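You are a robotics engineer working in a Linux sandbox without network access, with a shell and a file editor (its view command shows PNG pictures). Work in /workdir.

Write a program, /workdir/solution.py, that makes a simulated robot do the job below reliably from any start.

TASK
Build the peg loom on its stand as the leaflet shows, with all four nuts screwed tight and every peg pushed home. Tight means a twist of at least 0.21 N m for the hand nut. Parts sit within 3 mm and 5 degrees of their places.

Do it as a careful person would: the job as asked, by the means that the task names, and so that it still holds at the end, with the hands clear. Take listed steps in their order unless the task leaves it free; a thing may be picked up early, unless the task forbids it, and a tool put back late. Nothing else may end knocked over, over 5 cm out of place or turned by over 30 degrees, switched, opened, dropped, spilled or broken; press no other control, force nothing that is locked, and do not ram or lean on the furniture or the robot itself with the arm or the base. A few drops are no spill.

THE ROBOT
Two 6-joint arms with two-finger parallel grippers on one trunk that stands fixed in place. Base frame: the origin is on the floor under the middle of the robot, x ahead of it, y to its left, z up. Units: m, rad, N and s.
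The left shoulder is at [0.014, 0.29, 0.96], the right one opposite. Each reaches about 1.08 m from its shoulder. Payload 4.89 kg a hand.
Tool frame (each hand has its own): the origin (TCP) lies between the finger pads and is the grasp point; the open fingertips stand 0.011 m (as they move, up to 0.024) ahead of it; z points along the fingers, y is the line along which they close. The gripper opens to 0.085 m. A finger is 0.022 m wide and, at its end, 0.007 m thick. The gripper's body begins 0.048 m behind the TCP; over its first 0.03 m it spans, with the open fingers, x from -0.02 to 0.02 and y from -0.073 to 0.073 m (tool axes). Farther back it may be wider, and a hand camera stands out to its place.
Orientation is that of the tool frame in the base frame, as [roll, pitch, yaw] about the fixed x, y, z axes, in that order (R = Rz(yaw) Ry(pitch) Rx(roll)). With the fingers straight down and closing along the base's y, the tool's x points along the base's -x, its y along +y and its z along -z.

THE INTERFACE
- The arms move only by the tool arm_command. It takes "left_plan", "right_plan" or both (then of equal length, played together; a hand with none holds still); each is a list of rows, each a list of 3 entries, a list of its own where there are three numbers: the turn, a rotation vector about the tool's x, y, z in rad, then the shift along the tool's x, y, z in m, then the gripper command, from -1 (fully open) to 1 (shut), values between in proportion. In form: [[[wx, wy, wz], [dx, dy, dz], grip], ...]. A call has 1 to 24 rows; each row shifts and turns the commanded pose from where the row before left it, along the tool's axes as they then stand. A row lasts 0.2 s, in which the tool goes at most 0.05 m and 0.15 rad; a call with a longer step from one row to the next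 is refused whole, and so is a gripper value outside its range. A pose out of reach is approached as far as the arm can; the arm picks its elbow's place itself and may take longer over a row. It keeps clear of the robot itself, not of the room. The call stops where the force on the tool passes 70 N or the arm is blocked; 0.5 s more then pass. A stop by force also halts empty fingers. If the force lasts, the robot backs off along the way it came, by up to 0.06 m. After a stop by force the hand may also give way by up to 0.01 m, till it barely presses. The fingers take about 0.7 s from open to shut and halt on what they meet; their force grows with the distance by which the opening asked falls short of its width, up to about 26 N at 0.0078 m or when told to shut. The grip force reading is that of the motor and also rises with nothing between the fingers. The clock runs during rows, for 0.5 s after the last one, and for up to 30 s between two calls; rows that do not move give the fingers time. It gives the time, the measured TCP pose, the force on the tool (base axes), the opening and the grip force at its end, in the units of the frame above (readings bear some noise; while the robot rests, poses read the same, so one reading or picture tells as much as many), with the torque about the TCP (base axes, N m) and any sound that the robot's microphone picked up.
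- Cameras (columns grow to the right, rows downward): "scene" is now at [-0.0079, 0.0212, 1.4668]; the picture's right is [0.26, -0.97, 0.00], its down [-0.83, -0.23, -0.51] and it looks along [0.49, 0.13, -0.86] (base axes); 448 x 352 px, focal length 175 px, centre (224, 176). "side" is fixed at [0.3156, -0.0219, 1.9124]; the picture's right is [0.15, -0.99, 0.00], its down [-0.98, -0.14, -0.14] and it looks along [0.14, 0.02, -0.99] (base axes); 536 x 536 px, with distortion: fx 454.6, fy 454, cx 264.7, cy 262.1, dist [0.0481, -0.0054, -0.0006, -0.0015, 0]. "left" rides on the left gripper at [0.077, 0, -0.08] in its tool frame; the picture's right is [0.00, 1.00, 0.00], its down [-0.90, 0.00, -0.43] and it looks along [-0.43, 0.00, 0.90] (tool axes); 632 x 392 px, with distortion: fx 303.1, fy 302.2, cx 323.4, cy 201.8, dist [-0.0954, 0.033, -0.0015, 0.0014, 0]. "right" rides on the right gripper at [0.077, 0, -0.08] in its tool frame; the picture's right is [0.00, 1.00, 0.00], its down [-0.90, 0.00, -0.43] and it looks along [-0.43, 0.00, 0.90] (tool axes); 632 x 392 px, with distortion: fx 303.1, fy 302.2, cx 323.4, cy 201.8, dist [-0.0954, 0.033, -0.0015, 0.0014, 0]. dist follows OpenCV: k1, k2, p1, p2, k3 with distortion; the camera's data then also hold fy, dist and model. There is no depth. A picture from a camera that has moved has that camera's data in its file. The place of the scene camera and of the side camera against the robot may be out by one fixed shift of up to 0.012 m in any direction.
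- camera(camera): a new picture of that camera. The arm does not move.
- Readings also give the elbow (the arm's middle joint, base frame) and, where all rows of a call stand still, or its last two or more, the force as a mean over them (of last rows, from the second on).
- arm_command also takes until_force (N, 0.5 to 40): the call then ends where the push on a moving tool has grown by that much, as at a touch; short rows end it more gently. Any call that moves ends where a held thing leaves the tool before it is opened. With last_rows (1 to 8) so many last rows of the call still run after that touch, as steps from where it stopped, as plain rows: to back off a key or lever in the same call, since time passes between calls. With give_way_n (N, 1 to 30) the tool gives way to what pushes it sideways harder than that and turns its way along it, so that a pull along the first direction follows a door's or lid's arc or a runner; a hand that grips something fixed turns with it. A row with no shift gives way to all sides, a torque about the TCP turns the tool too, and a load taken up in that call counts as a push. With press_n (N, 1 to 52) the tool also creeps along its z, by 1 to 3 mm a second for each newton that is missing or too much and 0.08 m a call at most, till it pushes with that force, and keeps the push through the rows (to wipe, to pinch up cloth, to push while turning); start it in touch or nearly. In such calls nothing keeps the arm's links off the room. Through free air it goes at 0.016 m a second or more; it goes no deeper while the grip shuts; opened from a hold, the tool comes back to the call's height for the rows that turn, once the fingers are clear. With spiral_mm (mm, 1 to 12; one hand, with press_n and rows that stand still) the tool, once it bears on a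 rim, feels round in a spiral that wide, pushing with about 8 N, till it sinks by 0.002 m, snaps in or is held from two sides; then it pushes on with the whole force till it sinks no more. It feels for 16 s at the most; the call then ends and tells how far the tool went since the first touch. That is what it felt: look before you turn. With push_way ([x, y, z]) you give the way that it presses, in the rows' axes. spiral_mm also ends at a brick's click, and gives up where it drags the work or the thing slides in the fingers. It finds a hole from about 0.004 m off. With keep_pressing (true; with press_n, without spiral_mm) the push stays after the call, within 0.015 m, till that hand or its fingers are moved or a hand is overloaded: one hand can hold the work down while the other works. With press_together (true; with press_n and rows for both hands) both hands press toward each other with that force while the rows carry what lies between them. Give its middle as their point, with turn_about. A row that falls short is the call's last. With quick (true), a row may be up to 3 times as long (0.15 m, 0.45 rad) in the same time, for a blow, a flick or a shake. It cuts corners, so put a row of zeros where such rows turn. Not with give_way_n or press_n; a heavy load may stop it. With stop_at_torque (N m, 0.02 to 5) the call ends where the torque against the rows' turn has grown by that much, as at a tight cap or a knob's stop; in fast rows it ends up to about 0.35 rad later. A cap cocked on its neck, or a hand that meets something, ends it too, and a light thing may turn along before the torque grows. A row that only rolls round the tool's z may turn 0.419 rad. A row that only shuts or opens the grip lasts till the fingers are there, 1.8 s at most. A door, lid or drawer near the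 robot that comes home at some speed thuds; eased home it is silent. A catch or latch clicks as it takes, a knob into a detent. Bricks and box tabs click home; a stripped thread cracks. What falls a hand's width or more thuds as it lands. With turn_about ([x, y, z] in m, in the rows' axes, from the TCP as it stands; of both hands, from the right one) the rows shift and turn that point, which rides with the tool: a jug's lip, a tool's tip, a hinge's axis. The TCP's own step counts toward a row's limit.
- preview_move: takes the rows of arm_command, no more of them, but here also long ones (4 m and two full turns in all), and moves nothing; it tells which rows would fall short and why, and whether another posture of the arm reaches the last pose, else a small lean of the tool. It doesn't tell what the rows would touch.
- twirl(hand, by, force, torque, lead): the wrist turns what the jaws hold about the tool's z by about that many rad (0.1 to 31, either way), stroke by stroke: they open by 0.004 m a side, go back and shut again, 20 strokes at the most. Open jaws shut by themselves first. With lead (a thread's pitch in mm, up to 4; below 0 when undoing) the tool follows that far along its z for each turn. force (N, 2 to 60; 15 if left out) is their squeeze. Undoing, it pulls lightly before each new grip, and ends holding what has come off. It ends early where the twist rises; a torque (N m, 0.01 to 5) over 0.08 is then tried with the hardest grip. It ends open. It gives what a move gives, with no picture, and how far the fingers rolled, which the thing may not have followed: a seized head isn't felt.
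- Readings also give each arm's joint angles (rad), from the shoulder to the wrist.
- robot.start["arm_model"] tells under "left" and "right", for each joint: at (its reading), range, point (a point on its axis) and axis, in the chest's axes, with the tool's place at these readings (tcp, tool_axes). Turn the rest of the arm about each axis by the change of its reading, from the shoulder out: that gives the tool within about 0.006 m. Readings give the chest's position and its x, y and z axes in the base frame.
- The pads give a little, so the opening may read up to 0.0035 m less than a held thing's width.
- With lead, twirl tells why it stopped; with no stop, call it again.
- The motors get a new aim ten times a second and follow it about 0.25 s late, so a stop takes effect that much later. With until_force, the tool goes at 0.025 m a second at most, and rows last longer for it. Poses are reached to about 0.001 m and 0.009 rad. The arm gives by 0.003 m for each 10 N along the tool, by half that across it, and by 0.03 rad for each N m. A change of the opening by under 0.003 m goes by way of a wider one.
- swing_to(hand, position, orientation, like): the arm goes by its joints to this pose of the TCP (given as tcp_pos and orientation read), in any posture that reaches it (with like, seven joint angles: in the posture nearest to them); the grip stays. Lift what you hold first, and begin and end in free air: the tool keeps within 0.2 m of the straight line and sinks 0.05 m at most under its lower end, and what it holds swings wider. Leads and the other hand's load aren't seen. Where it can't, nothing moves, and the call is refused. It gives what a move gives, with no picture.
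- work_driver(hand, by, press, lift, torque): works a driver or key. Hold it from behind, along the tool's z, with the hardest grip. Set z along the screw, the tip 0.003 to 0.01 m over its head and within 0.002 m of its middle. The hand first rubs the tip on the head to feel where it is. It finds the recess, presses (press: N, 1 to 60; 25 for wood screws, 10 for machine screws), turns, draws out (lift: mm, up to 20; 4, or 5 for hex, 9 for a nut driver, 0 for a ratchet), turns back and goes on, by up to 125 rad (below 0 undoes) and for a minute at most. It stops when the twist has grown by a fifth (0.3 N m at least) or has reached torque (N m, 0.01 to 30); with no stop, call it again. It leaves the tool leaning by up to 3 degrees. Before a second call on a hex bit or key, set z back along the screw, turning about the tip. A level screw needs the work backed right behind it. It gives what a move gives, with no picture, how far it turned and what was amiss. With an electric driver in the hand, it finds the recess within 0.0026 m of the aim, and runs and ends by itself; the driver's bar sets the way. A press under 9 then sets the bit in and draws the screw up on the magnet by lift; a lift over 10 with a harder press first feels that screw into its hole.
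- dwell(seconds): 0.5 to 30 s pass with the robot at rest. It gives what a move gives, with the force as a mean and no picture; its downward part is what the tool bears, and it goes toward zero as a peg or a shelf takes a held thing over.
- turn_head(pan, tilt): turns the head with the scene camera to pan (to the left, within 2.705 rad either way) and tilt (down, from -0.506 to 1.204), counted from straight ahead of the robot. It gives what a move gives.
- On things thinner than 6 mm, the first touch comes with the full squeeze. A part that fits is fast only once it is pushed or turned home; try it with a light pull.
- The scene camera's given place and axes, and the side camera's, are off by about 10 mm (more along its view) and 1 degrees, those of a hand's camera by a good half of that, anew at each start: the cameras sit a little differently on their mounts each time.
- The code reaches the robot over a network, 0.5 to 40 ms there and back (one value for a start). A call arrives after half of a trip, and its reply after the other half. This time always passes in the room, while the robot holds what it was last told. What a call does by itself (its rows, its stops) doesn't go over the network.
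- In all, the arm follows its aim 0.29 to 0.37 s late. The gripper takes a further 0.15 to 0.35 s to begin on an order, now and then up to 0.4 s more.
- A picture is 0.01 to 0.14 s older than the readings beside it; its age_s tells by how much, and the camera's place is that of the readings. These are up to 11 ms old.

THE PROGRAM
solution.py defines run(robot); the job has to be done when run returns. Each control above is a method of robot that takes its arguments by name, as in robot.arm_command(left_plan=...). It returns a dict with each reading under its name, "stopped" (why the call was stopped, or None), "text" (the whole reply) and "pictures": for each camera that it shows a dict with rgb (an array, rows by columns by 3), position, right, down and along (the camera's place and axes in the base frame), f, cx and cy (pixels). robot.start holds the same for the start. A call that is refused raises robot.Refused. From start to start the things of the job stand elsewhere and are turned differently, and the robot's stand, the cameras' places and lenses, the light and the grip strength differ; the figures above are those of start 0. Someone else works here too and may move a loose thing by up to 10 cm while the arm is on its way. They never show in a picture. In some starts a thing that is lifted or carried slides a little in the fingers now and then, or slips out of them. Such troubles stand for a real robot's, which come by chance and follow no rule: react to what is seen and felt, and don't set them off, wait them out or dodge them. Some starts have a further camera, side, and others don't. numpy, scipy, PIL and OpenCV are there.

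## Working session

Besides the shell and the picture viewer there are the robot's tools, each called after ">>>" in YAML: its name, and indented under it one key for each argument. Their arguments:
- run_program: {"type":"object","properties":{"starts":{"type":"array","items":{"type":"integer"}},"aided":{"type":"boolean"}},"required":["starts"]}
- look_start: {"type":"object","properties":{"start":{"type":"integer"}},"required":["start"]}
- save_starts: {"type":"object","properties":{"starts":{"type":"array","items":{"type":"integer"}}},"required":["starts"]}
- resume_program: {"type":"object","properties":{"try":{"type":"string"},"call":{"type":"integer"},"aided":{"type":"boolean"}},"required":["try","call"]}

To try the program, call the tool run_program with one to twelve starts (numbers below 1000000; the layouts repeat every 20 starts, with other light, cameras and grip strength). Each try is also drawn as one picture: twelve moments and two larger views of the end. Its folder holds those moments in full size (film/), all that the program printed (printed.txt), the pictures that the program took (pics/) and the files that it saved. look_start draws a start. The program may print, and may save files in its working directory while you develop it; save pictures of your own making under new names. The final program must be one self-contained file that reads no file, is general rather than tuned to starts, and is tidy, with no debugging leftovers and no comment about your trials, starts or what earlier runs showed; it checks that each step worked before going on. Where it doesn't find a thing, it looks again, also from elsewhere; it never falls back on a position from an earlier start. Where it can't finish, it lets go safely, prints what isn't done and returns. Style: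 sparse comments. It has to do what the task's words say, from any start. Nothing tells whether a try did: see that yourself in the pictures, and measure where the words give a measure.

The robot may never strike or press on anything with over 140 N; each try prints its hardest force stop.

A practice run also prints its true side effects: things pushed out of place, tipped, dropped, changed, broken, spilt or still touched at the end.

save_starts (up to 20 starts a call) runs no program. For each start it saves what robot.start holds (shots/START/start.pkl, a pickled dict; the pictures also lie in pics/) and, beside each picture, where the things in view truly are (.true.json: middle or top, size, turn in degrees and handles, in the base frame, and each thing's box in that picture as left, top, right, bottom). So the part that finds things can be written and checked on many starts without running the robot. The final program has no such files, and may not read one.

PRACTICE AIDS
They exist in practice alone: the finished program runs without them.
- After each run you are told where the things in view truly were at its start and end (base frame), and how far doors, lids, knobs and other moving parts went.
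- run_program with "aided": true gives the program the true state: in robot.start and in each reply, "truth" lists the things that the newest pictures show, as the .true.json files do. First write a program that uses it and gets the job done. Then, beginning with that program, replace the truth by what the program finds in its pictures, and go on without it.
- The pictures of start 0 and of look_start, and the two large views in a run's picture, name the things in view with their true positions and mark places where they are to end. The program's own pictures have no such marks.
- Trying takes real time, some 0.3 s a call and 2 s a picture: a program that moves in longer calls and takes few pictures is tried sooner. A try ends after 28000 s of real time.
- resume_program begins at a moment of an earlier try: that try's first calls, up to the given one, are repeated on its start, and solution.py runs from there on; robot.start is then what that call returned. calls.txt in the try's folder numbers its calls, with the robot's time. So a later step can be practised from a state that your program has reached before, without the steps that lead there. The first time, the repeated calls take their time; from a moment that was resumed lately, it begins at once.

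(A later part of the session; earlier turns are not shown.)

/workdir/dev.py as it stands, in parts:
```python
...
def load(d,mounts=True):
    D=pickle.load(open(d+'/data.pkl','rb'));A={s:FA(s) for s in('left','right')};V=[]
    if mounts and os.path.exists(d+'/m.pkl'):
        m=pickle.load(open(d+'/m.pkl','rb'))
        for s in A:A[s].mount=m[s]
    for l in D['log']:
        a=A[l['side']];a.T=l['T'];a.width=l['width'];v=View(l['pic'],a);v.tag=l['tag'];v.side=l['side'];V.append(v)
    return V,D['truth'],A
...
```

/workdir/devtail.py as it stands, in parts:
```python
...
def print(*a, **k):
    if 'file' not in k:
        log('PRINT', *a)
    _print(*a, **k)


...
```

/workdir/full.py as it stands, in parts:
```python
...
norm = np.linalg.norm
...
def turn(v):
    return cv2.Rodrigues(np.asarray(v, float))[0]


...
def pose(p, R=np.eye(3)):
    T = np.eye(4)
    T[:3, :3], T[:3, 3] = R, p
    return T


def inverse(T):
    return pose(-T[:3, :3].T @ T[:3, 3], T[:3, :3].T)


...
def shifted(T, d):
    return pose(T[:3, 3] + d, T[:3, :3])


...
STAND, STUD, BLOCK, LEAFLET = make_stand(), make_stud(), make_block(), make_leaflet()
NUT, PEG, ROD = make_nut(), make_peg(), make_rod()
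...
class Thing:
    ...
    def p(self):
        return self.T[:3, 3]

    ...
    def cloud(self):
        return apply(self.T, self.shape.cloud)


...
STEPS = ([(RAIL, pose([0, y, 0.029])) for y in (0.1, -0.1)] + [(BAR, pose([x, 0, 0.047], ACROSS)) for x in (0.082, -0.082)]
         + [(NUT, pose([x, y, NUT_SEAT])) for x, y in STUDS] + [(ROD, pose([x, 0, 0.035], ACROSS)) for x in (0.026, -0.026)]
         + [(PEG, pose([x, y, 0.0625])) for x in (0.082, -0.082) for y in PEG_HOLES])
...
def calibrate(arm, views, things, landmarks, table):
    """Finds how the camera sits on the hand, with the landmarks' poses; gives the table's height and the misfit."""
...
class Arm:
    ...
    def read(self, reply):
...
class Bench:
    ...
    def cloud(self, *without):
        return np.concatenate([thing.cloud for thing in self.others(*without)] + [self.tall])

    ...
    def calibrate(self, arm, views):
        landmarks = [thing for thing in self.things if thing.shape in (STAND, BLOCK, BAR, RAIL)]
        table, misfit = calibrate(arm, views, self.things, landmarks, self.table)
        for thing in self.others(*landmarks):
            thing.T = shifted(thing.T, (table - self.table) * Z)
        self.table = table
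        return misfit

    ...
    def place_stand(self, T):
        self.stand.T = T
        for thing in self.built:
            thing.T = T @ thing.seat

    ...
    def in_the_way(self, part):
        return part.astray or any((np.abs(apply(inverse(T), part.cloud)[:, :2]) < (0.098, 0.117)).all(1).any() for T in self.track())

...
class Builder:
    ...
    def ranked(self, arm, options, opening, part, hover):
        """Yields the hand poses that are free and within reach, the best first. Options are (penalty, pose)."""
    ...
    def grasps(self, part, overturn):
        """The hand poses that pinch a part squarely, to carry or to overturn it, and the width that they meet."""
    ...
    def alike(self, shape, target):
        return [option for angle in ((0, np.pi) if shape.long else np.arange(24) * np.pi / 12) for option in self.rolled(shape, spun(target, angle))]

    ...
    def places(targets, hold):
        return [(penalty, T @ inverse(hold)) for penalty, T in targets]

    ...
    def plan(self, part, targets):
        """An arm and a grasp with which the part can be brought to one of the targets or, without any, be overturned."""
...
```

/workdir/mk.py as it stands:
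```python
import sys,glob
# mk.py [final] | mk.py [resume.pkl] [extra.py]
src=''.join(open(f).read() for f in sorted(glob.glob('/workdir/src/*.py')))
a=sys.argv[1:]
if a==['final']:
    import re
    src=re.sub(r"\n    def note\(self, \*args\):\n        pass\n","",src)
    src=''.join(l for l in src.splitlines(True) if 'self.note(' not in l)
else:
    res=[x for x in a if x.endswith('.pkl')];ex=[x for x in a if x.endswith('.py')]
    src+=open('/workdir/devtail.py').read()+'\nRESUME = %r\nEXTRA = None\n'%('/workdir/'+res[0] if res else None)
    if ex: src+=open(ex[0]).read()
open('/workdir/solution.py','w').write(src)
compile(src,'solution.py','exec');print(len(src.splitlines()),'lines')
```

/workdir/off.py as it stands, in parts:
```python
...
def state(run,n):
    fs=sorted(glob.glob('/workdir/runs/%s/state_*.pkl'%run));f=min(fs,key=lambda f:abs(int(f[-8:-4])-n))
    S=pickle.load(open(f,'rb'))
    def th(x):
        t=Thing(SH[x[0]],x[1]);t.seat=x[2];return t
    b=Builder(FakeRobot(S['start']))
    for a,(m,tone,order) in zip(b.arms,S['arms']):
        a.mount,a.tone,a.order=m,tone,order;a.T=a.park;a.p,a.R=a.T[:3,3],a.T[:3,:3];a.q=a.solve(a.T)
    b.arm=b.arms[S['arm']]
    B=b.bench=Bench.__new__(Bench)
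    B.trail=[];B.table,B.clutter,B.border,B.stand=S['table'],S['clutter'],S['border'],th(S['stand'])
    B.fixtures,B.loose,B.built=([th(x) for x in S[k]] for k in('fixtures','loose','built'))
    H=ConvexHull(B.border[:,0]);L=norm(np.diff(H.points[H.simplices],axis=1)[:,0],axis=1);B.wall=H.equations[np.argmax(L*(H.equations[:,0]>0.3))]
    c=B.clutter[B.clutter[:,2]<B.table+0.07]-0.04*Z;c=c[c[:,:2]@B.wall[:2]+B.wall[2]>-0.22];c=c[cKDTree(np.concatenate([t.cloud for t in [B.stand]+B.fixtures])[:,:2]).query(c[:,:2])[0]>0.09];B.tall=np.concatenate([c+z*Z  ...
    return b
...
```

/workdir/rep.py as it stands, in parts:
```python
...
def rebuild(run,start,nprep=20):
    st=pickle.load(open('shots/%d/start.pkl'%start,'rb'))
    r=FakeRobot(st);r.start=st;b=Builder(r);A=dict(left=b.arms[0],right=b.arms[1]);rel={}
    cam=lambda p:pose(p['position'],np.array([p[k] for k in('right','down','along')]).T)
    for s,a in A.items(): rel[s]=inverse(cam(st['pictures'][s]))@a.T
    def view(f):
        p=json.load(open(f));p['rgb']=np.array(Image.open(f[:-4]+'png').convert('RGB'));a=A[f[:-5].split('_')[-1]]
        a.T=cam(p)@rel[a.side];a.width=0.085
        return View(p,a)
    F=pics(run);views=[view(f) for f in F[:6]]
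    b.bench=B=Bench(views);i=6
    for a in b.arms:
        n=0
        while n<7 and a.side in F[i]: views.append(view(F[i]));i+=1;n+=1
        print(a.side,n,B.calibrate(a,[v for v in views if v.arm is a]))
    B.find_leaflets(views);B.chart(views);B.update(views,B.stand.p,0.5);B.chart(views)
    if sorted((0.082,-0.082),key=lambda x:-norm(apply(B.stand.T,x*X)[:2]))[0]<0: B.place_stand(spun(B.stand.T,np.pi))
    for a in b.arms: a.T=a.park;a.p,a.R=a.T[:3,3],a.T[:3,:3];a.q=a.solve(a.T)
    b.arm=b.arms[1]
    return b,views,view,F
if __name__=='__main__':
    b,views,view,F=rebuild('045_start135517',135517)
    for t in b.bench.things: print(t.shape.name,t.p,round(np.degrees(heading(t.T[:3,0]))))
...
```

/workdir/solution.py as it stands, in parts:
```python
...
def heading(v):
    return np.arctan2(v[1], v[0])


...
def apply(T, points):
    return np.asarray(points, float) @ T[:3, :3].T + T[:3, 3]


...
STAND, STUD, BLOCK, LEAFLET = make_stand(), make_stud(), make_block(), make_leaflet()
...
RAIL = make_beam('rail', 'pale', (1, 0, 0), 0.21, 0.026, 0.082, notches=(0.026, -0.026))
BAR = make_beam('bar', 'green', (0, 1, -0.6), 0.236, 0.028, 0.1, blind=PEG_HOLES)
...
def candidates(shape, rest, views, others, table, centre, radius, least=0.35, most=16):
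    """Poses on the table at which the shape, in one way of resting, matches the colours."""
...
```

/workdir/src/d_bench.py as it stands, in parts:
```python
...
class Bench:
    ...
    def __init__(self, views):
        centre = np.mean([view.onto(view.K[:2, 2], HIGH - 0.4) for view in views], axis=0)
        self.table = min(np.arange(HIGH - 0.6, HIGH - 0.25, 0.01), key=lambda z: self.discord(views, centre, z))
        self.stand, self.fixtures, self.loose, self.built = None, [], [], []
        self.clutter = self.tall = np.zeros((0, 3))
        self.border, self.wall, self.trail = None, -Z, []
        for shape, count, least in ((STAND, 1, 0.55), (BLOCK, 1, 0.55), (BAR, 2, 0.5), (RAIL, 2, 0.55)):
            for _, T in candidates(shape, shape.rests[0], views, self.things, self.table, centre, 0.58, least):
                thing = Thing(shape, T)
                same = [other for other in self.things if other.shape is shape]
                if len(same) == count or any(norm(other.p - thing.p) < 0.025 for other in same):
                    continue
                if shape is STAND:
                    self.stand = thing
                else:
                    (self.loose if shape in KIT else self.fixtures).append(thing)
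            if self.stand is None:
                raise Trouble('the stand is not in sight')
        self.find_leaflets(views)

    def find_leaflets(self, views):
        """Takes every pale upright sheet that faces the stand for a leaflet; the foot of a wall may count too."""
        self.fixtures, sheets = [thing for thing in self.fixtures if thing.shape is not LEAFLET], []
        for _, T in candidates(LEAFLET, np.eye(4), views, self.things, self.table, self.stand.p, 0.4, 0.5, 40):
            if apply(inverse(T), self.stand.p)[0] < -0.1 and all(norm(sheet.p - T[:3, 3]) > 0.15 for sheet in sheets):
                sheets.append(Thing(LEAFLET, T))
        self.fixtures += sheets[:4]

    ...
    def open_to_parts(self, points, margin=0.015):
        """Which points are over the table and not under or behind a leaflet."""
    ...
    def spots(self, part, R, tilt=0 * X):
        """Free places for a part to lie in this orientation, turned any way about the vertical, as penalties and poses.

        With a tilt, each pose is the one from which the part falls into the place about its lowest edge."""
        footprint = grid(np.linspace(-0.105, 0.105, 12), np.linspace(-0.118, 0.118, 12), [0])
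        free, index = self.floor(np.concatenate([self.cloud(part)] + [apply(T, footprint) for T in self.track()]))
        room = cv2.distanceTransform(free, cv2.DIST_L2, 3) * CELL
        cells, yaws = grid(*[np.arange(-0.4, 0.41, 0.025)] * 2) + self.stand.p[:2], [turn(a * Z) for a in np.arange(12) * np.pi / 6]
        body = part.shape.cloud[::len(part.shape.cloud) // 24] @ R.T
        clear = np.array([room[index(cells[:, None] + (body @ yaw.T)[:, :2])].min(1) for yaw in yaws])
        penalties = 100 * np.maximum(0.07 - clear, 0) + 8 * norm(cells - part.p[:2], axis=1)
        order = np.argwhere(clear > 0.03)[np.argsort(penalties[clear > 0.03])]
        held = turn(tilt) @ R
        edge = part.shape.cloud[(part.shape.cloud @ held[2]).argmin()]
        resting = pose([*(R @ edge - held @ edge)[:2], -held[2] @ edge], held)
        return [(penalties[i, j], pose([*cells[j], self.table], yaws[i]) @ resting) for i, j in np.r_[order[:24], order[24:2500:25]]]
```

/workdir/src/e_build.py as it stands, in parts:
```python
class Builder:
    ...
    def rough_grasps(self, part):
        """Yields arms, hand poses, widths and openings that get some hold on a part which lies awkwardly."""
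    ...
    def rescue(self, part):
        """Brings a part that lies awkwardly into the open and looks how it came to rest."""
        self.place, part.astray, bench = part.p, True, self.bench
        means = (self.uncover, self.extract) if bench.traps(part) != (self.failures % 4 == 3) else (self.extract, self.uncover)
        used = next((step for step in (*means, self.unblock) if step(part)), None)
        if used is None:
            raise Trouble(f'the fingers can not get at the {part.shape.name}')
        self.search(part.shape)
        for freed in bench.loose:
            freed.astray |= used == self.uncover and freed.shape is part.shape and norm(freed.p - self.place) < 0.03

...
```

View /workdir/v/a.png

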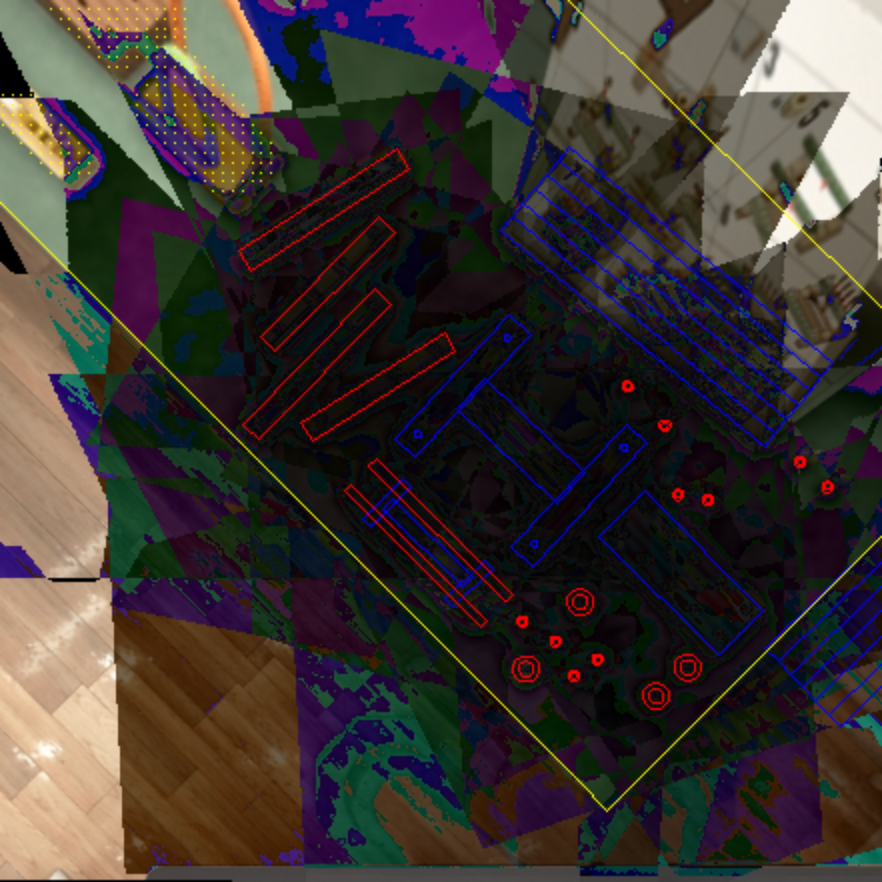

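```bash
cd /workdir; cat > rep2.py <<'E'
from rep import *
b,views,view,F=rebuild('045_start135517',135517);B=b.bench
B.place_stand(pose([0.699,0.085,B.table],turn(np.radians(-44)*Z)))
B.loose=[];B.built=[]
for s,seat in STEPS:
    t=Thing(s,B.stand.T@seat);t.seat=seat
    if s is PEG and norm(t.p[:2]-(0.684,0.187))<0.01: print('open',seat[:3,3]);target=t.T;continue
    B.built.append(t)
peg=Thing(PEG,pose([0.6445,-0.2971,0.7594]));B.loose=[peg]
def report():
    targets=b.alike(PEG,target)
    t0=time.time();w=b.plan(peg,targets);print('direct',w and w[0].side,time.time()-t0)
    options,width=b.grasps(peg,False)
    for a in b.arms:
        g=list(b.ranked(a,options,width+0.014,peg,0.08))
        pl=list(b.ranked(a,b.places(targets,inverse(options[0][1])@peg.T),width+0.012,peg,0.06))
        print(a.side,'grasps',len(g),'places',len(pl))
    spots=B.spots(peg,peg.T[:3,:3]);print(len(spots),bool(b.plan(peg,spots)))
    for s in spots[1::3]:
        w=b.plan(Thing(PEG,s[1]),targets);w2=b.plan(peg,[s]);print(s[1][:2,3],round(s[0],1),w and w[0].side,w2 and w2[0].side,end=' | ')
    print()
report()
B.fixtures=[t for t in B.fixtures if not(t.shape is LEAFLET and t.p[1]<-0.3)]
print('--- without the second leaflet');report()
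E
time python rep2.py
```

```text
left 7 0.24546349089736938
right 7 0.20614458560227605
open [-0.082   0.062   0.0625]
direct None 0.39737939834594727
left grasps 0 places 10
right grasps 0 places 9
124 False
[ 0.649 -0.29 ] 0.1 None None | [ 0.649 -0.29 ] 0.1 None None | [ 0.649 -0.29 ] 0.1 None None | [ 0.649 -0.29 ] 0.1 None None | [ 0.649 -0.315] 0.1 None None | [ 0.649 -0.315] 0.1 None None | [ 0.649 -0.315] 0.1 None None | [ 0.649 -0.315] 0.1 None None | [ 0.624 -0.265] 0.3 left None | [ 0.574 -0.24 ] 1.0 left None | [ 0.599 -0.29 ] 1.6 left None | [ 0.399 -0.065] 2.7 left None | [ 0.399 -0.04 ] 2.8 left None | [ 0.374 -0.04 ] 3.0 left None | [0.449 0.035] 3.1 left None | [0.449 0.06 ] 3.3 left None | [ 0.649 -0.14 ] 3.5 right None | [ 0.674 -0.165] 3.8 right None | [ 0.349 -0.04 ] 4.4 left None | [0.899 0.21 ] 4.5 left None | [ 0.849 -0.315] 4.6 None None | [ 0.574 -0.19 ] 4.7 right None | [0.799 0.26 ] 4.7 left None | [0.999 0.185] 4.8 None None | [0.974 0.21 ] 4.8 None None | [0.899 0.26 ] 4.9 left None | [0.999 0.21 ] 4.9 None None | [0.974 0.235] 5.0 None None | [0.824 0.31 ] 5.1 left None | [0.724 0.335] 5.1 left None | [1.099 0.16 ] 5.2 None None | [0.974 0.26 ] 5.2 None None | [ 1.099 -0.04 ] 5.2 None None | [0.999 0.26 ] 5.3 None None | [1.049 0.235] 5.3 None None | [0.699 0.335] 5.4 left None | [0.674 0.31 ] 5.4 left None | [ 1.024 -0.14 ] 5.5 None None | [0.774 0.385] 5.6 left None | [0.949 0.335] 5.6 left None | [0.674 0.31 ] 5.7 left None | 
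--- without the second leaflet
direct right 0.062334299087524414
left grasps 0 places 10
right grasps 21 places 9
124 True
[ 0.649 -0.29 ] 0.1 right right | [ 0.649 -0.29 ] 0.1 right right | [ 0.649 -0.29 ] 0.1 right right | [ 0.649 -0.29 ] 0.1 right right | [ 0.649 -0.315] 0.1 right right | [ 0.649 -0.315] 0.1 right right | [ 0.649 -0.315] 0.1 right right | [ 0.649 -0.315] 0.1 right right | [ 0.624 -0.265] 0.3 right right | [ 0.624 -0.315] 1.0 right right | [ 0.649 -0.265] 1.5 right right | [ 0.599 -0.19 ] 2.7 right right | [ 0.399 -0.04 ] 2.8 left right | [ 0.474 -0.015] 3.0 left right | [0.449 0.035] 3.1 left right | [0.449 0.06 ] 3.3 left right | [ 0.449 -0.04 ] 3.4 right right | [0.449 0.085] 3.7 left right | [ 0.349 -0.04 ] 4.4 left right | [0.899 0.21 ] 4.5 left None | [ 0.849 -0.315] 4.6 None None | [ 0.574 -0.19 ] 4.7 right right | [0.799 0.26 ] 4.7 left None | [0.999 0.185] 4.8 None None | [0.974 0.21 ] 4.8 None None | [0.899 0.26 ] 4.9 left None | [0.999 0.21 ] 4.9 None None | [0.974 0.235] 5.0 None None | [0.824 0.31 ] 5.1 left None | [0.724 0.335] 5.1 left None | [1.099 0.16 ] 5.2 None None | [0.974 0.26 ] 5.2 None None | [ 1.099 -0.04 ] 5.2 None None | [0.999 0.26 ] 5.3 None None | [1.049 0.235] 5.3 None None | [0.699 0.335] 5.4 left None | [0.674 0.31 ] 5.4 left None | [ 1.024 -0.14 ] 5.5 None None | [0.774 0.385] 5.6 left None | [0.949 0.335] 5.6 left None | [0.674 0.31 ] 5.7 left None | 
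real	1m13.609s
user	1m15.174s
sys	0m0.360s
```

```bash
cd /workdir; nproc; free -g | head -2; ls runs/045_start135517/pics | head -8; sed -n '209,221p;530,587p' solution.py; cat > rep3.py <<'E'
import os
os.environ['LEAN']='1';os.environ['OMP_NUM_THREADS']='1';os.environ['OPENBLAS_NUM_THREADS']='1'
from rep import *
import rep
from multiprocessing import Pool
cv2.setNumThreads(1)
def job(d):
    run=os.path.basename(d);s=int(run.split('start')[1])
    try:
        b,views,view,F=rebuild(run,s);B=b.bench
    except Exception as e: return '%s ERR %r'%(run,e)
    things=[t for t in B.things if t.shape is not LEAFLET and t.shape in (STAND,BLOCK,BAR,RAIL)]
    C=list(candidates(LEAFLET,np.eye(4),views,things,B.table,B.stand.p,0.4,0.5,40))
    out='%s L%d wall %d: '%(run,s%20,np.degrees(heading(B.wall)))
    H=ConvexHull(B.border[:,0]).equations
    for t in B.fixtures:
        if t.shape is LEAFLET:
            sc=min(C,key=lambda c:norm(c[1]-t.T))[0]
            out+='[%.2f %.2f] %d deg sc %.2f inside %.3f; '%(*t.p[:2],np.degrees(heading(t.T[:3,0])),sc,-(H[:,:2]@t.p[:2]+H[:,2]).max())
    return out
if __name__=='__main__':
    with Pool(int(sys.argv[1])) as P:
        for o in P.imap(job,sorted(glob.glob('runs/04[345]_start*'))): print('>>',o,flush=True)
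E
```

```text
2
               total        used        free      shared  buff/cache   available
Mem:               3           0           3           0           0           3
000_left.json
000_left.png
000_right.json
000_right.png
000_scene.json
000_scene.png
000_side.json
000_side.png
def make_leaflet():
    """Its origin is the middle of the lower edge; x points to the back."""
    strips = [box((0, 0), span(0.213), (z, z + 0.052), 0.011).moved(pose(0 * X, turn(0.45 * Y))) for z in np.arange(6) * 0.052]
    return Shape('leaflet', 'pale', strips)


STAND, STUD, BLOCK, LEAFLET = make_stand(), make_stud(), make_block(), make_leaflet()
NUT, PEG, ROD = make_nut(), make_peg(), make_rod()
RAIL = make_beam('rail', 'pale', (1, 0, 0), 0.21, 0.026, 0.082, notches=(0.026, -0.026))
BAR = make_beam('bar', 'green', (0, 1, -0.6), 0.236, 0.028, 0.1, blind=PEG_HOLES)
RACK = Shape('rack', 'warm', [box(span(0.07), span(0.009), (0, 0.006))] + [box(span(0.007, x), span(0.035), (0, 0.02)) for x in (0.072, -0.072)])




class Map:
    """What the views show at one height, on a square grid around a centre."""

    def __init__(self, views, centre, half, pitch, z, others=(), floor=0.0):
        steps = np.arange(-int(half / pitch), int(half / pitch) + 1) * pitch
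        self.points = np.stack([*np.meshgrid(centre[0] + steps, centre[1] + steps), np.full((len(steps),) * 2, z)], -1).astype(np.float32)
        self.views, self.uv = views, [view.project(self.points).astype(np.float32) for view in views]
        self.valid = np.array([view.sample(view.cover(others), uv, 9) < floor + 0.003 for view, uv in zip(views, self.uv)])
        self.seen = self.valid.any(0)

    def layers(self, colour):
        return (view.sample(view.mask(colour), uv) * valid for view, uv, valid in zip(self.views, self.uv, self.valid))

    def most(self, colour):
        return functools.reduce(np.maximum, self.layers(colour))

    def mean(self, colour):
        return np.float32(sum(self.layers(colour)) / np.maximum(self.valid.sum(0), 1))


def template(shape, T, pitch):
    """The shape's foot and a ring around it, as two kernels."""
    n = int((norm(shape.half[:2] if T[2, 2] > 0.9 else shape.half) + 0.014) / pitch) + 1
    foot, whole = np.zeros((2, 2 * n + 1, 2 * n + 1), np.uint8)
    for solid in shape.solids:
        cloud = apply(T, solid.cloud)
        for image, points in ((foot, cloud[cloud[:, 2] < 0.05]), (whole, cloud)):
            if len(points):
                cv2.fillConvexPoly(image, cv2.convexHull(((points[:, :2] / pitch + n) * 16).astype(np.int32)), 1, shift=4)
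    away = lambda image: cv2.distanceTransform(1 - image, cv2.DIST_L2, 3) * pitch
    foot = cv2.erode(foot, np.ones((3, 3))) if min(shape.half[:2]) > 3 * pitch else foot
    ring = (away(foot) < 0.008 + 2 * pitch) & (away(whole) > 0.002)
    return np.float32(foot / foot.sum()), np.float32(ring / ring.sum())


def candidates(shape, rest, views, others, table, centre, radius, least=0.35, most=16):
    """Poses on the table at which the shape, in one way of resting, matches the colours."""
    extent = np.abs(apply(rest, shape.cloud)).max(0)
    pitch = 0.004 if min(shape.half[:2]) > 0.01 and shape is not NUT else 0.002 if shape is PEG else 0.003
    level = 0 if shape is LEAFLET else max(rest[2, 3], 0.006 if rest[2, 3] else 0.01)
    area = Map(views, centre, radius + max(extent[:2]), pitch, table + level, others, table)
    bare = np.maximum(area.most('table'), area.most('teal') * (shape is not BLOCK))
    inside, outside = (area.mean(shape.colour) * (1 - bare) - 0.5) * area.seen, (bare - 0.5) * area.seen
    period = 2 * np.pi if shape is LEAFLET else np.pi
    yaws = [0.0] if shape in (NUT, PEG) and abs(rest[2, 2]) > 0.9 else np.arange(0, period, min(2 * pitch / max(extent[:2]), 0.26))
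    best, angle = np.full(bare.shape, -1.0), np.zeros(bare.shape)
    for yaw in yaws:
        foot, ring = template(shape, pose(0 * X, turn(yaw * Z)) @ rest, pitch)
        score = sum(cv2.filter2D(np.float32(image), -1, kernel, borderType=cv2.BORDER_CONSTANT) for image, kernel in ((inside, foot), (outside, ring)))
        angle[score > best] = yaw
        best = np.maximum(best, score)
    peaks = np.argwhere((best > least) & (best == ndimage.maximum_filter(best, 2 * int(0.012 / pitch) + 1)))
    peaks = sorted(map(tuple, peaks), key=lambda i: -best[i])[:most]
    return [(best[i], pose([*area.points[i][:2], table], turn(angle[i] * Z)) @ rest) for i in peaks]
```

```bash
cd /workdir; python - <<'E'
s=open('rep.py').read()
s=s.replace("""    st=pickle.load(open('shots/%d/start.pkl'%start,'rb'))
""","""    st=pickle.load(open('shots/%d/start.pkl'%(start if os.path.exists('shots/%d'%start) else start%20),'rb'))
    for k in ('left','right'): st['pictures'][k]['rgb']=np.array(Image.open('runs/%s/pics/000_%s.png'%(run,k)).convert('RGB'))
""").replace("print(a.side,n,B.calibrate(a,[v for v in views if v.arm is a]))","B.calibrate(a,[v for v in views if v.arm is a])")
open('rep.py','w').write(s)
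E
time python rep3.py 2
```

```text
>> 043_start200 L0 wall 0: [0.66 0.23] -4 deg sc 0.89 inside 0.258; [0.93 -0.09] 0 deg sc 0.75 inside -0.010; [0.71 -0.30] -88 deg sc 0.62 inside -0.006; [0.93 0.57] 0 deg sc 0.58 inside -0.010; 
>> 043_start201 L1 wall 0: [0.98 0.57] 0 deg sc 0.90 inside -0.006; [0.76 0.15] 0 deg sc 0.87 inside 0.214; [0.77 -0.25] -91 deg sc 0.64 inside -0.003; [0.92 -0.25] -91 deg sc 0.56 inside -0.010; 
>> 043_start202 L2 wall 0: [0.66 0.17] 4 deg sc 0.91 inside 0.213; [0.88 0.60] 0 deg sc 0.80 inside -0.007; [0.67 -0.25] -91 deg sc 0.57 inside -0.002; [0.88 -0.20] 0 deg sc 0.54 inside -0.011; 
>> 043_start203 L3 wall 0: [0.88 0.52] 0 deg sc 0.88 inside -0.004; [0.64 0.12] 4 deg sc 0.87 inside 0.232; 
>> 043_start204 L4 wall 0: [0.68 0.16] -2 deg sc 0.93 inside 0.236; [0.93 0.54] 0 deg sc 0.85 inside -0.006; [0.72 -0.30] -88 deg sc 0.60 inside -0.004; [0.93 -0.14] 0 deg sc 0.55 inside -0.009; 
>> 043_start205 L5 wall 0: [0.88 0.62] 0 deg sc 0.91 inside -0.008; [0.64 0.11] 2 deg sc 0.82 inside 0.224; 
>> 043_start206 L6 wall 0: [0.72 0.10] -2 deg sc 0.89 inside 0.249; [0.98 0.57] 0 deg sc 0.88 inside -0.007; [0.76 -0.25] -91 deg sc 0.70 inside -0.003; 
>> 043_start207 L7 wall 0: [0.64 0.22] -4 deg sc 0.93 inside 0.234; [0.88 0.69] 0 deg sc 0.84 inside -0.006; [0.66 -0.15] -91 deg sc 0.62 inside -0.002; [0.82 -0.15] -88 deg sc 0.53 inside -0.005; 
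>> 043_start208 L8 wall 0: [0.60 0.19] -2 deg sc 0.92 inside 0.262; [0.87 0.62] 0 deg sc 0.90 inside -0.008; [0.87 -0.04] 0 deg sc 0.55 inside -0.013; [0.69 -0.20] -88 deg sc 0.54 inside -0.003; 
>> 043_start209 L9 wall 0: [0.93 0.61] 0 deg sc 0.90 inside -0.004; [0.70 0.18] -7 deg sc 0.90 inside 0.224; [0.72 -0.20] -91 deg sc 0.57 inside -0.006; 
>> 044_start210 L10 wall 0: [0.69 0.24] -9 deg sc 0.89 inside 0.227; [0.93 -0.09] 0 deg sc 0.80 inside -0.010; [0.93 0.55] 0 deg sc 0.64 inside -0.007; [0.71 -0.29] -91 deg sc 0.56 inside -0.002; 
>> 044_start211 L11 wall 0: [0.72 0.26] -4 deg sc 0.89 inside 0.252; [0.98 0.68] 0 deg sc 0.68 inside -0.004; [0.77 -0.15] -91 deg sc 0.64 inside -0.002; 
>> 044_start212 L12 wall 0: [0.68 0.14] 0 deg sc 0.91 inside 0.240; [0.93 0.51] 0 deg sc 0.83 inside -0.006; [0.70 -0.30] -88 deg sc 0.66 inside -0.006; [0.89 -0.30] -88 deg sc 0.52 inside -0.011; 
>> 044_start213 L13 wall 0: [0.88 0.10] 0 deg sc 0.89 inside -0.004; [0.58 0.32] -4 deg sc 0.83 inside 0.292; [0.67 -0.20] -91 deg sc 0.60 inside -0.004; [0.83 -0.20] -88 deg sc 0.51 inside -0.004; 
>> 044_start214 L14 wall 0: [0.62 0.28] 2 deg sc 0.88 inside 0.255; [0.88 0.01] 0 deg sc 0.76 inside -0.011; [0.88 0.63] 0 deg sc 0.58 inside -0.003; [0.73 -0.20] -91 deg sc 0.52 inside -0.005; 
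>> 044_start215 L15 wall -45: [0.84 -0.06] -39 deg sc 0.94 inside 0.233; [0.62 -0.40] -136 deg sc 0.57 inside -0.001; [0.80 -0.44] -43 deg sc 0.52 inside -0.009; 
>> 044_start216 L16 wall 0: [0.64 0.17] 8 deg sc 0.92 inside 0.230; [0.88 0.62] 0 deg sc 0.90 inside -0.006; [0.67 -0.19] -91 deg sc 0.52 inside -0.001; 
>> 044_start217 L17 wall -45: [0.83 -0.05] -41 deg sc 0.84 inside 0.241; [0.59 -0.37] -136 deg sc 0.54 inside 0.000; [0.85 -0.39] -43 deg sc 0.51 inside -0.005; 
>> 044_start218 L18 wall 0: [0.68 0.30] 6 deg sc 0.91 inside 0.236; [0.93 0.01] 0 deg sc 0.84 inside -0.011; [0.72 -0.20] -91 deg sc 0.56 inside -0.000; [0.93 -0.18] 0 deg sc 0.52 inside -0.012; 
>> 044_start219 L19 wall 0: [0.69 0.18] 0 deg sc 0.87 inside 0.228; [0.93 0.54] 0 deg sc 0.74 inside -0.008; [0.93 -0.16] 0 deg sc 0.67 inside -0.011; [0.72 -0.30] -91 deg sc 0.59 inside -0.004; 
>> 045_start135517 L17 wall -44: [0.83 -0.05] -39 deg sc 0.92 inside 0.247; [0.59 -0.37] -136 deg sc 0.60 inside -0.001; 
>> 045_start270402 L2 wall 0: [0.65 0.17] 4 deg sc 0.94 inside 0.214; [0.88 0.61] 0 deg sc 0.80 inside -0.010; [0.88 -0.19] 0 deg sc 0.55 inside -0.010; [0.67 -0.25] -91 deg sc 0.53 inside -0.002; 
>> 045_start333335 L15 wall -45: [0.84 -0.06] -39 deg sc 0.95 inside 0.235; [0.61 -0.40] -136 deg sc 0.59 inside -0.002; 
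>> 045_start418869 L9 wall 0: [0.93 0.61] 0 deg sc 0.90 inside -0.004; [0.70 0.18] -7 deg sc 0.88 inside 0.224; 
>> 045_start48211 L11 wall 0: [0.72 0.26] -4 deg sc 0.83 inside 0.248; [0.98 0.70] 0 deg sc 0.75 inside -0.005; 
>> 045_start507726 L6 wall 0: [0.72 0.10] -2 deg sc 0.91 inside 0.248; [0.98 0.57] 0 deg sc 0.89 inside -0.008; [0.77 -0.25] -91 deg sc 0.62 inside -0.004; 
>> 045_start654318 L18 wall 0: [0.68 0.30] 6 deg sc 0.89 inside 0.235; [0.93 0.01] 0 deg sc 0.84 inside -0.011; [0.71 -0.20] -91 deg sc 0.67 inside -0.006; [0.88 -0.20] -91 deg sc 0.55 inside -0.010; 
>> 045_start781243 L3 wall 0: [0.64 0.11] 4 deg sc 0.89 inside 0.231; [0.88 0.52] 0 deg sc 0.87 inside -0.008; [0.67 -0.30] -88 deg sc 0.55 inside -0.004; 
>> 045_start90734 L14 wall 0: [0.62 0.28] 2 deg sc 0.91 inside 0.254; [0.88 0.01] 0 deg sc 0.77 inside -0.007; [0.88 0.63] 0 deg sc 0.60 inside -0.007; [0.72 -0.20] -91 deg sc 0.52 inside -0.004; 
>> 045_start999980 L0 wall 0: [0.66 0.23] -4 deg sc 0.90 inside 0.258; [0.93 -0.09] 0 deg sc 0.77 inside -0.010; [0.70 -0.30] -88 deg sc 0.62 inside -0.006; [0.93 0.58] 0 deg sc 0.55 inside -0.010; 
real	5m35.390s
user	10m46.483s
sys	0m1.901s
```

```bash
cd /workdir; cp -r src src_v1; cat ed.py; python - <<'E'
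def rep(f,a,b):
    s=open(f).read(); assert s.count(a)==1,(a,s.count(a)); open(f,'w').write(s.replace(a,b))
D='src/d_bench.py';B='src/e_build.py'
rep(D,'''"""Takes every pale upright sheet that faces the stand for a leaflet; the foot of a wall may count too."""''',
 '''"""Takes the clearest pale sheet that faces the stand, and those parallel to it, for leaflets; a wall may count too."""''')
rep(D,'''            if apply(inverse(T), self.stand.p)[0] < -0.1 and all(norm(sheet.p - T[:3, 3]) > 0.15 for sheet in sheets):
''','''            parallel = not sheets or T[:3, 0] @ sheets[0].T[:3, 0] > 0.7
            if parallel and apply(inverse(T), self.stand.p)[0] < -0.1 and all(norm(sheet.p - T[:3, 3]) > 0.15 for sheet in sheets):
''')
rep(D,"self.border, self.wall, self.trail = None, -Z, []","self.border, self.wall, self.trail, self.awkward = None, -Z, [], []")
rep(D,'''        penalties = 100 * np.maximum(0.07 - clear, 0) + 8 * norm(cells - part.p[:2], axis=1)
''','''        clear *= self.open_to_parts(np.c_[cells, np.full(len(cells), self.table)])
        shunned = sum(norm(cells - place[:2], axis=1) < 0.06 for place in self.awkward)
        penalties = 100 * np.maximum(0.07 - clear, 0) + 8 * norm(cells - part.p[:2], axis=1) + shunned
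''')
rep(B,'''        self.place, part.astray, bench = part.p, True, self.bench
''','''        self.place, part.astray, bench = part.p, True, self.bench
        bench.awkward.append(part.p)
''')
rep('off.py','B.trail=[];','B.trail=[];B.awkward=[];')
E
sed -n '234,257p' solution.py
cat > rep4.py <<'E'
from rep import *
b,views,view,F=rebuild('045_start135517',135517);B=b.bench
print([(t.p.round(2),round(np.degrees(heading(t.T[:3,0])))) for t in B.fixtures if t.shape is LEAFLET])
B.place_stand(pose([0.699,0.085,B.table],turn(np.radians(-44)*Z)))
B.loose=[];B.built=[]
for s,seat in STEPS:
    t=Thing(s,B.stand.T@seat);t.seat=seat
    if s is PEG and norm(t.p[:2]-(0.684,0.187))<0.01: target=t.T;continue
    B.built.append(t)
targets=b.alike(PEG,target)
def walk(p):
    peg=Thing(PEG,pose([*p,0.7594]));B.loose=[peg];B.awkward=[]
    for i in range(12):
        w=b.plan(peg,targets)
        if w: print(p,'direct after',i,peg.p);return
        spots=B.spots(peg,peg.T[:3,:3])
        if b.plan(peg,spots) and any(b.plan(Thing(PEG,s[1]),targets) and b.plan(peg,[s]) for s in spots[1::3]): print(p,'relay after',i,peg.p);return
        B.awkward.append(peg.p)
        arm,grasp,width,opening=next(b.rough_grasps(peg),(None,)*4)
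        if arm is None: print(p,'no grasp at',peg.p,i);return
        hold=inverse(grasp)@peg.T
        goal=next(b.ranked(arm,b.places(B.spots(peg,peg.T[:3,:3]),hold),width+0.012,peg,0.06),None)
        peg.T=goal@hold;print('  moved to',peg.p)
    print(p,'stuck')
walk((0.6445,-0.2971))
print('with the phantom put back')
B.fixtures.append(Thing(LEAFLET,pose([0.5896,-0.3731,B.table],turn(np.radians(-136)*Z))))
walk((0.6445,-0.2971));walk((0.68,-0.34));walk((0.56,-0.24))
E
time python rep4.py
```

```text
def sub(f,*pairs):
    f='/workdir/src/'+f
    s=open(f).read()
    for a,b in pairs:
        assert a in s,(f,a)
        s=s.replace(a,b)
    open(f,'w').write(s)
def between(f,a,b,new):
    p='/workdir/src/'+f; s=open(p).read(); i=s.index(a); j=s.index(b,i) if b else len(s)
    open(p,'w').write(s[:i]+new+s[j:])
def rep(f,a,b): sub(f,(a,b))
E,D,S,F,V,A='e_build.py','d_bench.py','aa_shapes.py','bb_fit.py','b_view.py','c_arm.py'
class Thing:
    def __init__(self, shape, T, astray=False):
        self.shape, self.T, self.seat, self.astray = shape, T, None, astray

    @property
    def axis(self):
        return self.T[:3, 0 if self.shape.long else 2]

    @property
    def upright(self):
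        return self.shape is ROD or self.T[2, 2] > 0.9

    @property
    def inverted(self):
        return self.shape is not ROD and self.T[2, 2] < -0.5

    @property
    def p(self):
        return self.T[:3, 3]

    @property
    def cloud(self):
        return apply(self.T, self.shape.cloud)

[(array([ 0.83, -0.05,  0.74]), -39)]
(0.6445, -0.2971) direct after 0 [ 0.6445 -0.2971  0.7594]
with the phantom put back
  moved to [ 0.624  -0.24    0.7594]
(0.6445, -0.2971) direct after 1 [ 0.624  -0.24    0.7594]
  moved to [ 0.624  -0.265   0.7594]
(0.68, -0.34) direct after 1 [ 0.624  -0.265   0.7594]
(0.56, -0.24) direct after 0 [ 0.56   -0.24    0.7594]
real	0m24.731s
user	0m27.556s
sys	0m0.271s
```

```bash
cd /workdir; cat > rep5.py <<'E'
import os
os.environ['LEAN']='1';os.environ['OMP_NUM_THREADS']='1';os.environ['OPENBLAS_NUM_THREADS']='1'
from rep import *
from multiprocessing import Pool
from collections import Counter
cv2.setNumThreads(1)
def job(d):
    run=os.path.basename(d);s=int(run.split('start')[1]);rng=np.random.default_rng(s)
    b,views,view,F=rebuild(run,s);B=b.bench;del views
    loose0=list(B.loose);C=Counter();bad=[]
    def stage(k):
        B.built=[]
        for sh,seat in STEPS[:k]:
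            t=Thing(sh,B.stand.T@seat);t.seat=seat;B.built.append(t)
        return B.stand.T@STEPS[k][1]
    def walk(part,target):
        targets=b.alike(part.shape,target);B.awkward=[]
        for i in range(6):
            if b.plan(part,targets): return 'direct' if not i else 'rough'
            spots=B.spots(part,part.T[:3,:3])
            if spots and b.plan(part,spots) and any(b.plan(Thing(part.shape,x[1]),targets) and b.plan(part,[x]) for x in spots[1::3]): return 'relay'
            B.awkward.append(part.p)
            arm,grasp,width,opening=next(b.rough_grasps(part),(None,)*4)
            if arm is None: return 'NOGRASP%d'%i
            hold=inverse(grasp)@part.T
            goal=next(b.ranked(arm,b.places(B.spots(part,part.T[:3,:3]),hold),width+0.012,part,0.06),None)
            if goal is None: return 'NOPLACE'
            part.T=goal@hold
        return 'STUCK'
    t0=time.time()
    for rounds in range(3):
      for t in loose0:
        if t.shape not in (PEG,NUT): continue
        ks=[k for k,(sh,_) in enumerate(STEPS) if sh is t.shape];k=rng.choice(ks[-2:]+[rng.choice(ks)]);target=stage(k)
        a=rng.uniform(0,7);part=Thing(t.shape,shifted(t.T,(rounds>0)*rng.uniform(0.05,0.1)*np.array([np.cos(a),np.sin(a),0])))
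        B.loose=[x for x in loose0 if x.shape is PEG and t.shape is NUT]
        if not B.open_to_parts(part.p[None],-0.02)[0] or cKDTree(B.cloud()[:,:2]).query(part.cloud[:,:2])[0].min()<0.012 or B.in_the_way(part): continue
        B.loose.append(part);p=part.p.copy();r=walk(part,target);C[r]+=1
        if r.isupper(): bad.append((r,t.shape.name,int(k),p[:2].round(3).tolist(),apply(inverse([x for x in B.fixtures if x.shape is LEAFLET and norm(x.p-B.stand.p)<0.3][0].T),p)[:2].round(3).tolist()))
    return '%s %s %s %.0fs'%(run,dict(C),bad,time.time()-t0)
if __name__=='__main__':
    with Pool(2) as P:
        for o in P.imap(job,sorted(glob.glob('runs/04[34]_start*'))): print(o,flush=True)
E
time python rep5.py
```

```text
043_start200 {'direct': 33} [] 2s
043_start201 {'direct': 34} [] 2s
043_start202 {'direct': 32} [] 2s
043_start203 {'direct': 35} [] 2s
043_start204 {'direct': 31} [] 2s
043_start205 {'direct': 30} [] 2s
043_start206 {'direct': 29} [] 2s
043_start207 {'direct': 21, 'STUCK': 1, 'rough': 1} [('STUCK', 'peg', 19, [0.596, 0.124], [-0.032, -0.097])] 80s
043_start208 {'direct': 27, 'rough': 2} [] 3s
043_start209 {'direct': 34} [] 2s
044_start210 {'direct': 30} [] 2s
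044_start211 {'rough': 2, 'direct': 27} [] 7s
044_start212 {'direct': 27} [] 2s
044_start213 {'direct': 27} [] 2s
044_start214 {'direct': 26, 'rough': 1} [] 4s
044_start215 {'direct': 30} [] 8s
044_start216 {'direct': 31} [] 2s
044_start217 {'direct': 26, 'rough': 2} [] 4s
044_start218 {'direct': 27} [] 2s
044_start219 {'direct': 31} [] 2s
real	5m24.101s
user	9m41.695s
sys	0m1.582s
```

```bash
cd /workdir; cat > rep6.py <<'E'
from rep import *
b,views,view,F=rebuild('043_start207',207);B=b.bench
for t in B.things: print(t.shape.name,t.p[:2],end='; ')
print(B.border[:,0].min(0),B.border[:,0].max(0))
B.built=[]
for sh,seat in STEPS[:19]:
    t=Thing(sh,B.stand.T@seat);t.seat=seat;B.built.append(t)
target=B.stand.T@STEPS[19][1];targets=b.alike(PEG,target)
src=min((t for t in B.loose if t.shape is PEG),key=lambda t:norm(t.p[:2]-(0.596,0.124)))
print([(t.p,t.upright) for t in B.loose if t.shape is PEG and not t.upright])
E
time python rep6.py
```

```text
stand [0.4205 0.2816]; block [ 0.4599 -0.0026]; leaflet [0.6366 0.2174]; leaflet [0.8766 0.6854]; rack [0.2423 0.2605]; bar [0.3225 0.5064]; bar [0.5023 0.6341]; rail [0.3286 0.4399]; rail [0.444  0.5747]; rod [0.2643 0.2584]; rod [0.2203 0.2627]; nut [ 0.3615 -0.019 ]; nut [0.3746 0.0552]; nut [ 0.367  -0.0873]; nut [0.261  0.1012]; peg [0.579  0.1631]; peg [0.5795 0.0685]; peg [ 0.6383 -0.1003]; peg [0.345  0.1057]; peg [0.5643 0.1018]; peg [ 0.5547 -0.0157]; peg [0.5075 0.1231]; peg [0.2265 0.0056]; peg [0.2131 0.0897]; [ 0.1805 -0.1444] [0.8705 0.9776]
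[(array([0.5075, 0.1231, 0.7463]), np.False_)]
real	0m25.399s
user	0m27.646s
sys	0m0.345s
```

```bash
cd /workdir; cat >> rep6.py <<'E'
def walk(part):
    T=targets if part.upright else [];B.awkward=[];B.loose=[part]
    for i in range(6):
        if b.plan(part,T): return 'plan after %d'%i
        spots=B.spots(part,part.T[:3,:3])
        if spots and b.plan(part,spots) and any(b.plan(Thing(part.shape,x[1]),T) and b.plan(part,[x]) for x in spots[1::3]): return 'relay after %d'%i
        B.awkward.append(part.p)
        arm,grasp,width,opening=next(b.rough_grasps(part),(None,)*4)
        if arm is None: return 'NOGRASP%d'%i
        hold=inverse(grasp)@part.T
        goal=next(b.ranked(arm,b.places(B.spots(part,part.T[:3,:3]),hold),width+0.012,part,0.06),None)
        if goal is None: return 'NOPLACE'
        part.T=goal@hold
    return 'STUCK'
lying=[t for t in B.loose if t.shape is PEG and not t.upright][0]
print('lying',walk(Thing(PEG,pose([0.596,0.124,lying.p[2]],lying.T[:3,:3]))))
print('standing',walk(Thing(PEG,pose([0.596,0.124,0.7594]))))
E
time python rep6.py | tail -2; python mk.py final; python lint.py; diff solution.py final_v1.py; cp solution.py final_v2.py
```

```text
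lying plan after 1
standing plan after 0
1955 lines
unused local points gaps
unused local middle gaps
unused local half gaps
unused local light lambda
unused local light lambda
unused local blue lambda
unused local light lambda
unused local light lambda
unused local light lambda
unused local light lambda
unused local light lambda
unused local light lambda
unused local others __init__
unused local reach __init__
unused local name genexpr
unused local moves weakest
unused local e weakest
unused local others __init__
unused local floor __init__
unused local poses misfit
unused local middle find_astray
unused local way find_astray
unused local things others
unused local back chart
unused local reach threaded
unused local footprint spots
unused local index spots
unused local room spots
unused local body spots
unused local resting spots
unused local T room
unused local options grasps
unused local T rolled
unused local target alike
unused local hold places
unused local hand set_down
unused local lean unfold
unused local yaw tell_top
unused local options slide
unused local view check_hold
unused local freedoms check_hold
unused local due work
unused globals ['ACROSS', 'run']
never set set()
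never read {'__init__'}
958c958
<         self.border, self.wall, self.trail, self.awkward = None, -Z, [], []
---
>         self.border, self.wall, self.trail = None, -Z, []
974c974
<         """Takes the clearest pale sheet that faces the stand, and those parallel to it, for leaflets; a wall may count too."""
---
>         """Takes every pale upright sheet that faces the stand for a leaflet; the foot of a wall may count too."""
977,978c977
<             parallel = not sheets or T[:3, 0] @ sheets[0].T[:3, 0] > 0.7
<             if parallel and apply(inverse(T), self.stand.p)[0] < -0.1 and all(norm(sheet.p - T[:3, 3]) > 0.15 for sheet in sheets):
---
>             if apply(inverse(T), self.stand.p)[0] < -0.1 and all(norm(sheet.p - T[:3, 3]) > 0.15 for sheet in sheets):
1179,1181c1178
<         clear *= self.open_to_parts(np.c_[cells, np.full(len(cells), self.table)])
<         shunned = sum(norm(cells - place[:2], axis=1) < 0.06 for place in self.awkward)
<         penalties = 100 * np.maximum(0.07 - clear, 0) + 8 * norm(cells - part.p[:2], axis=1) + shunned
---
>         penalties = 100 * np.maximum(0.07 - clear, 0) + 8 * norm(cells - part.p[:2], axis=1)
1648d1644
<         bench.awkward.append(part.p)
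real	0m24.646s
user	0m27.318s
sys	0m0.301s
```

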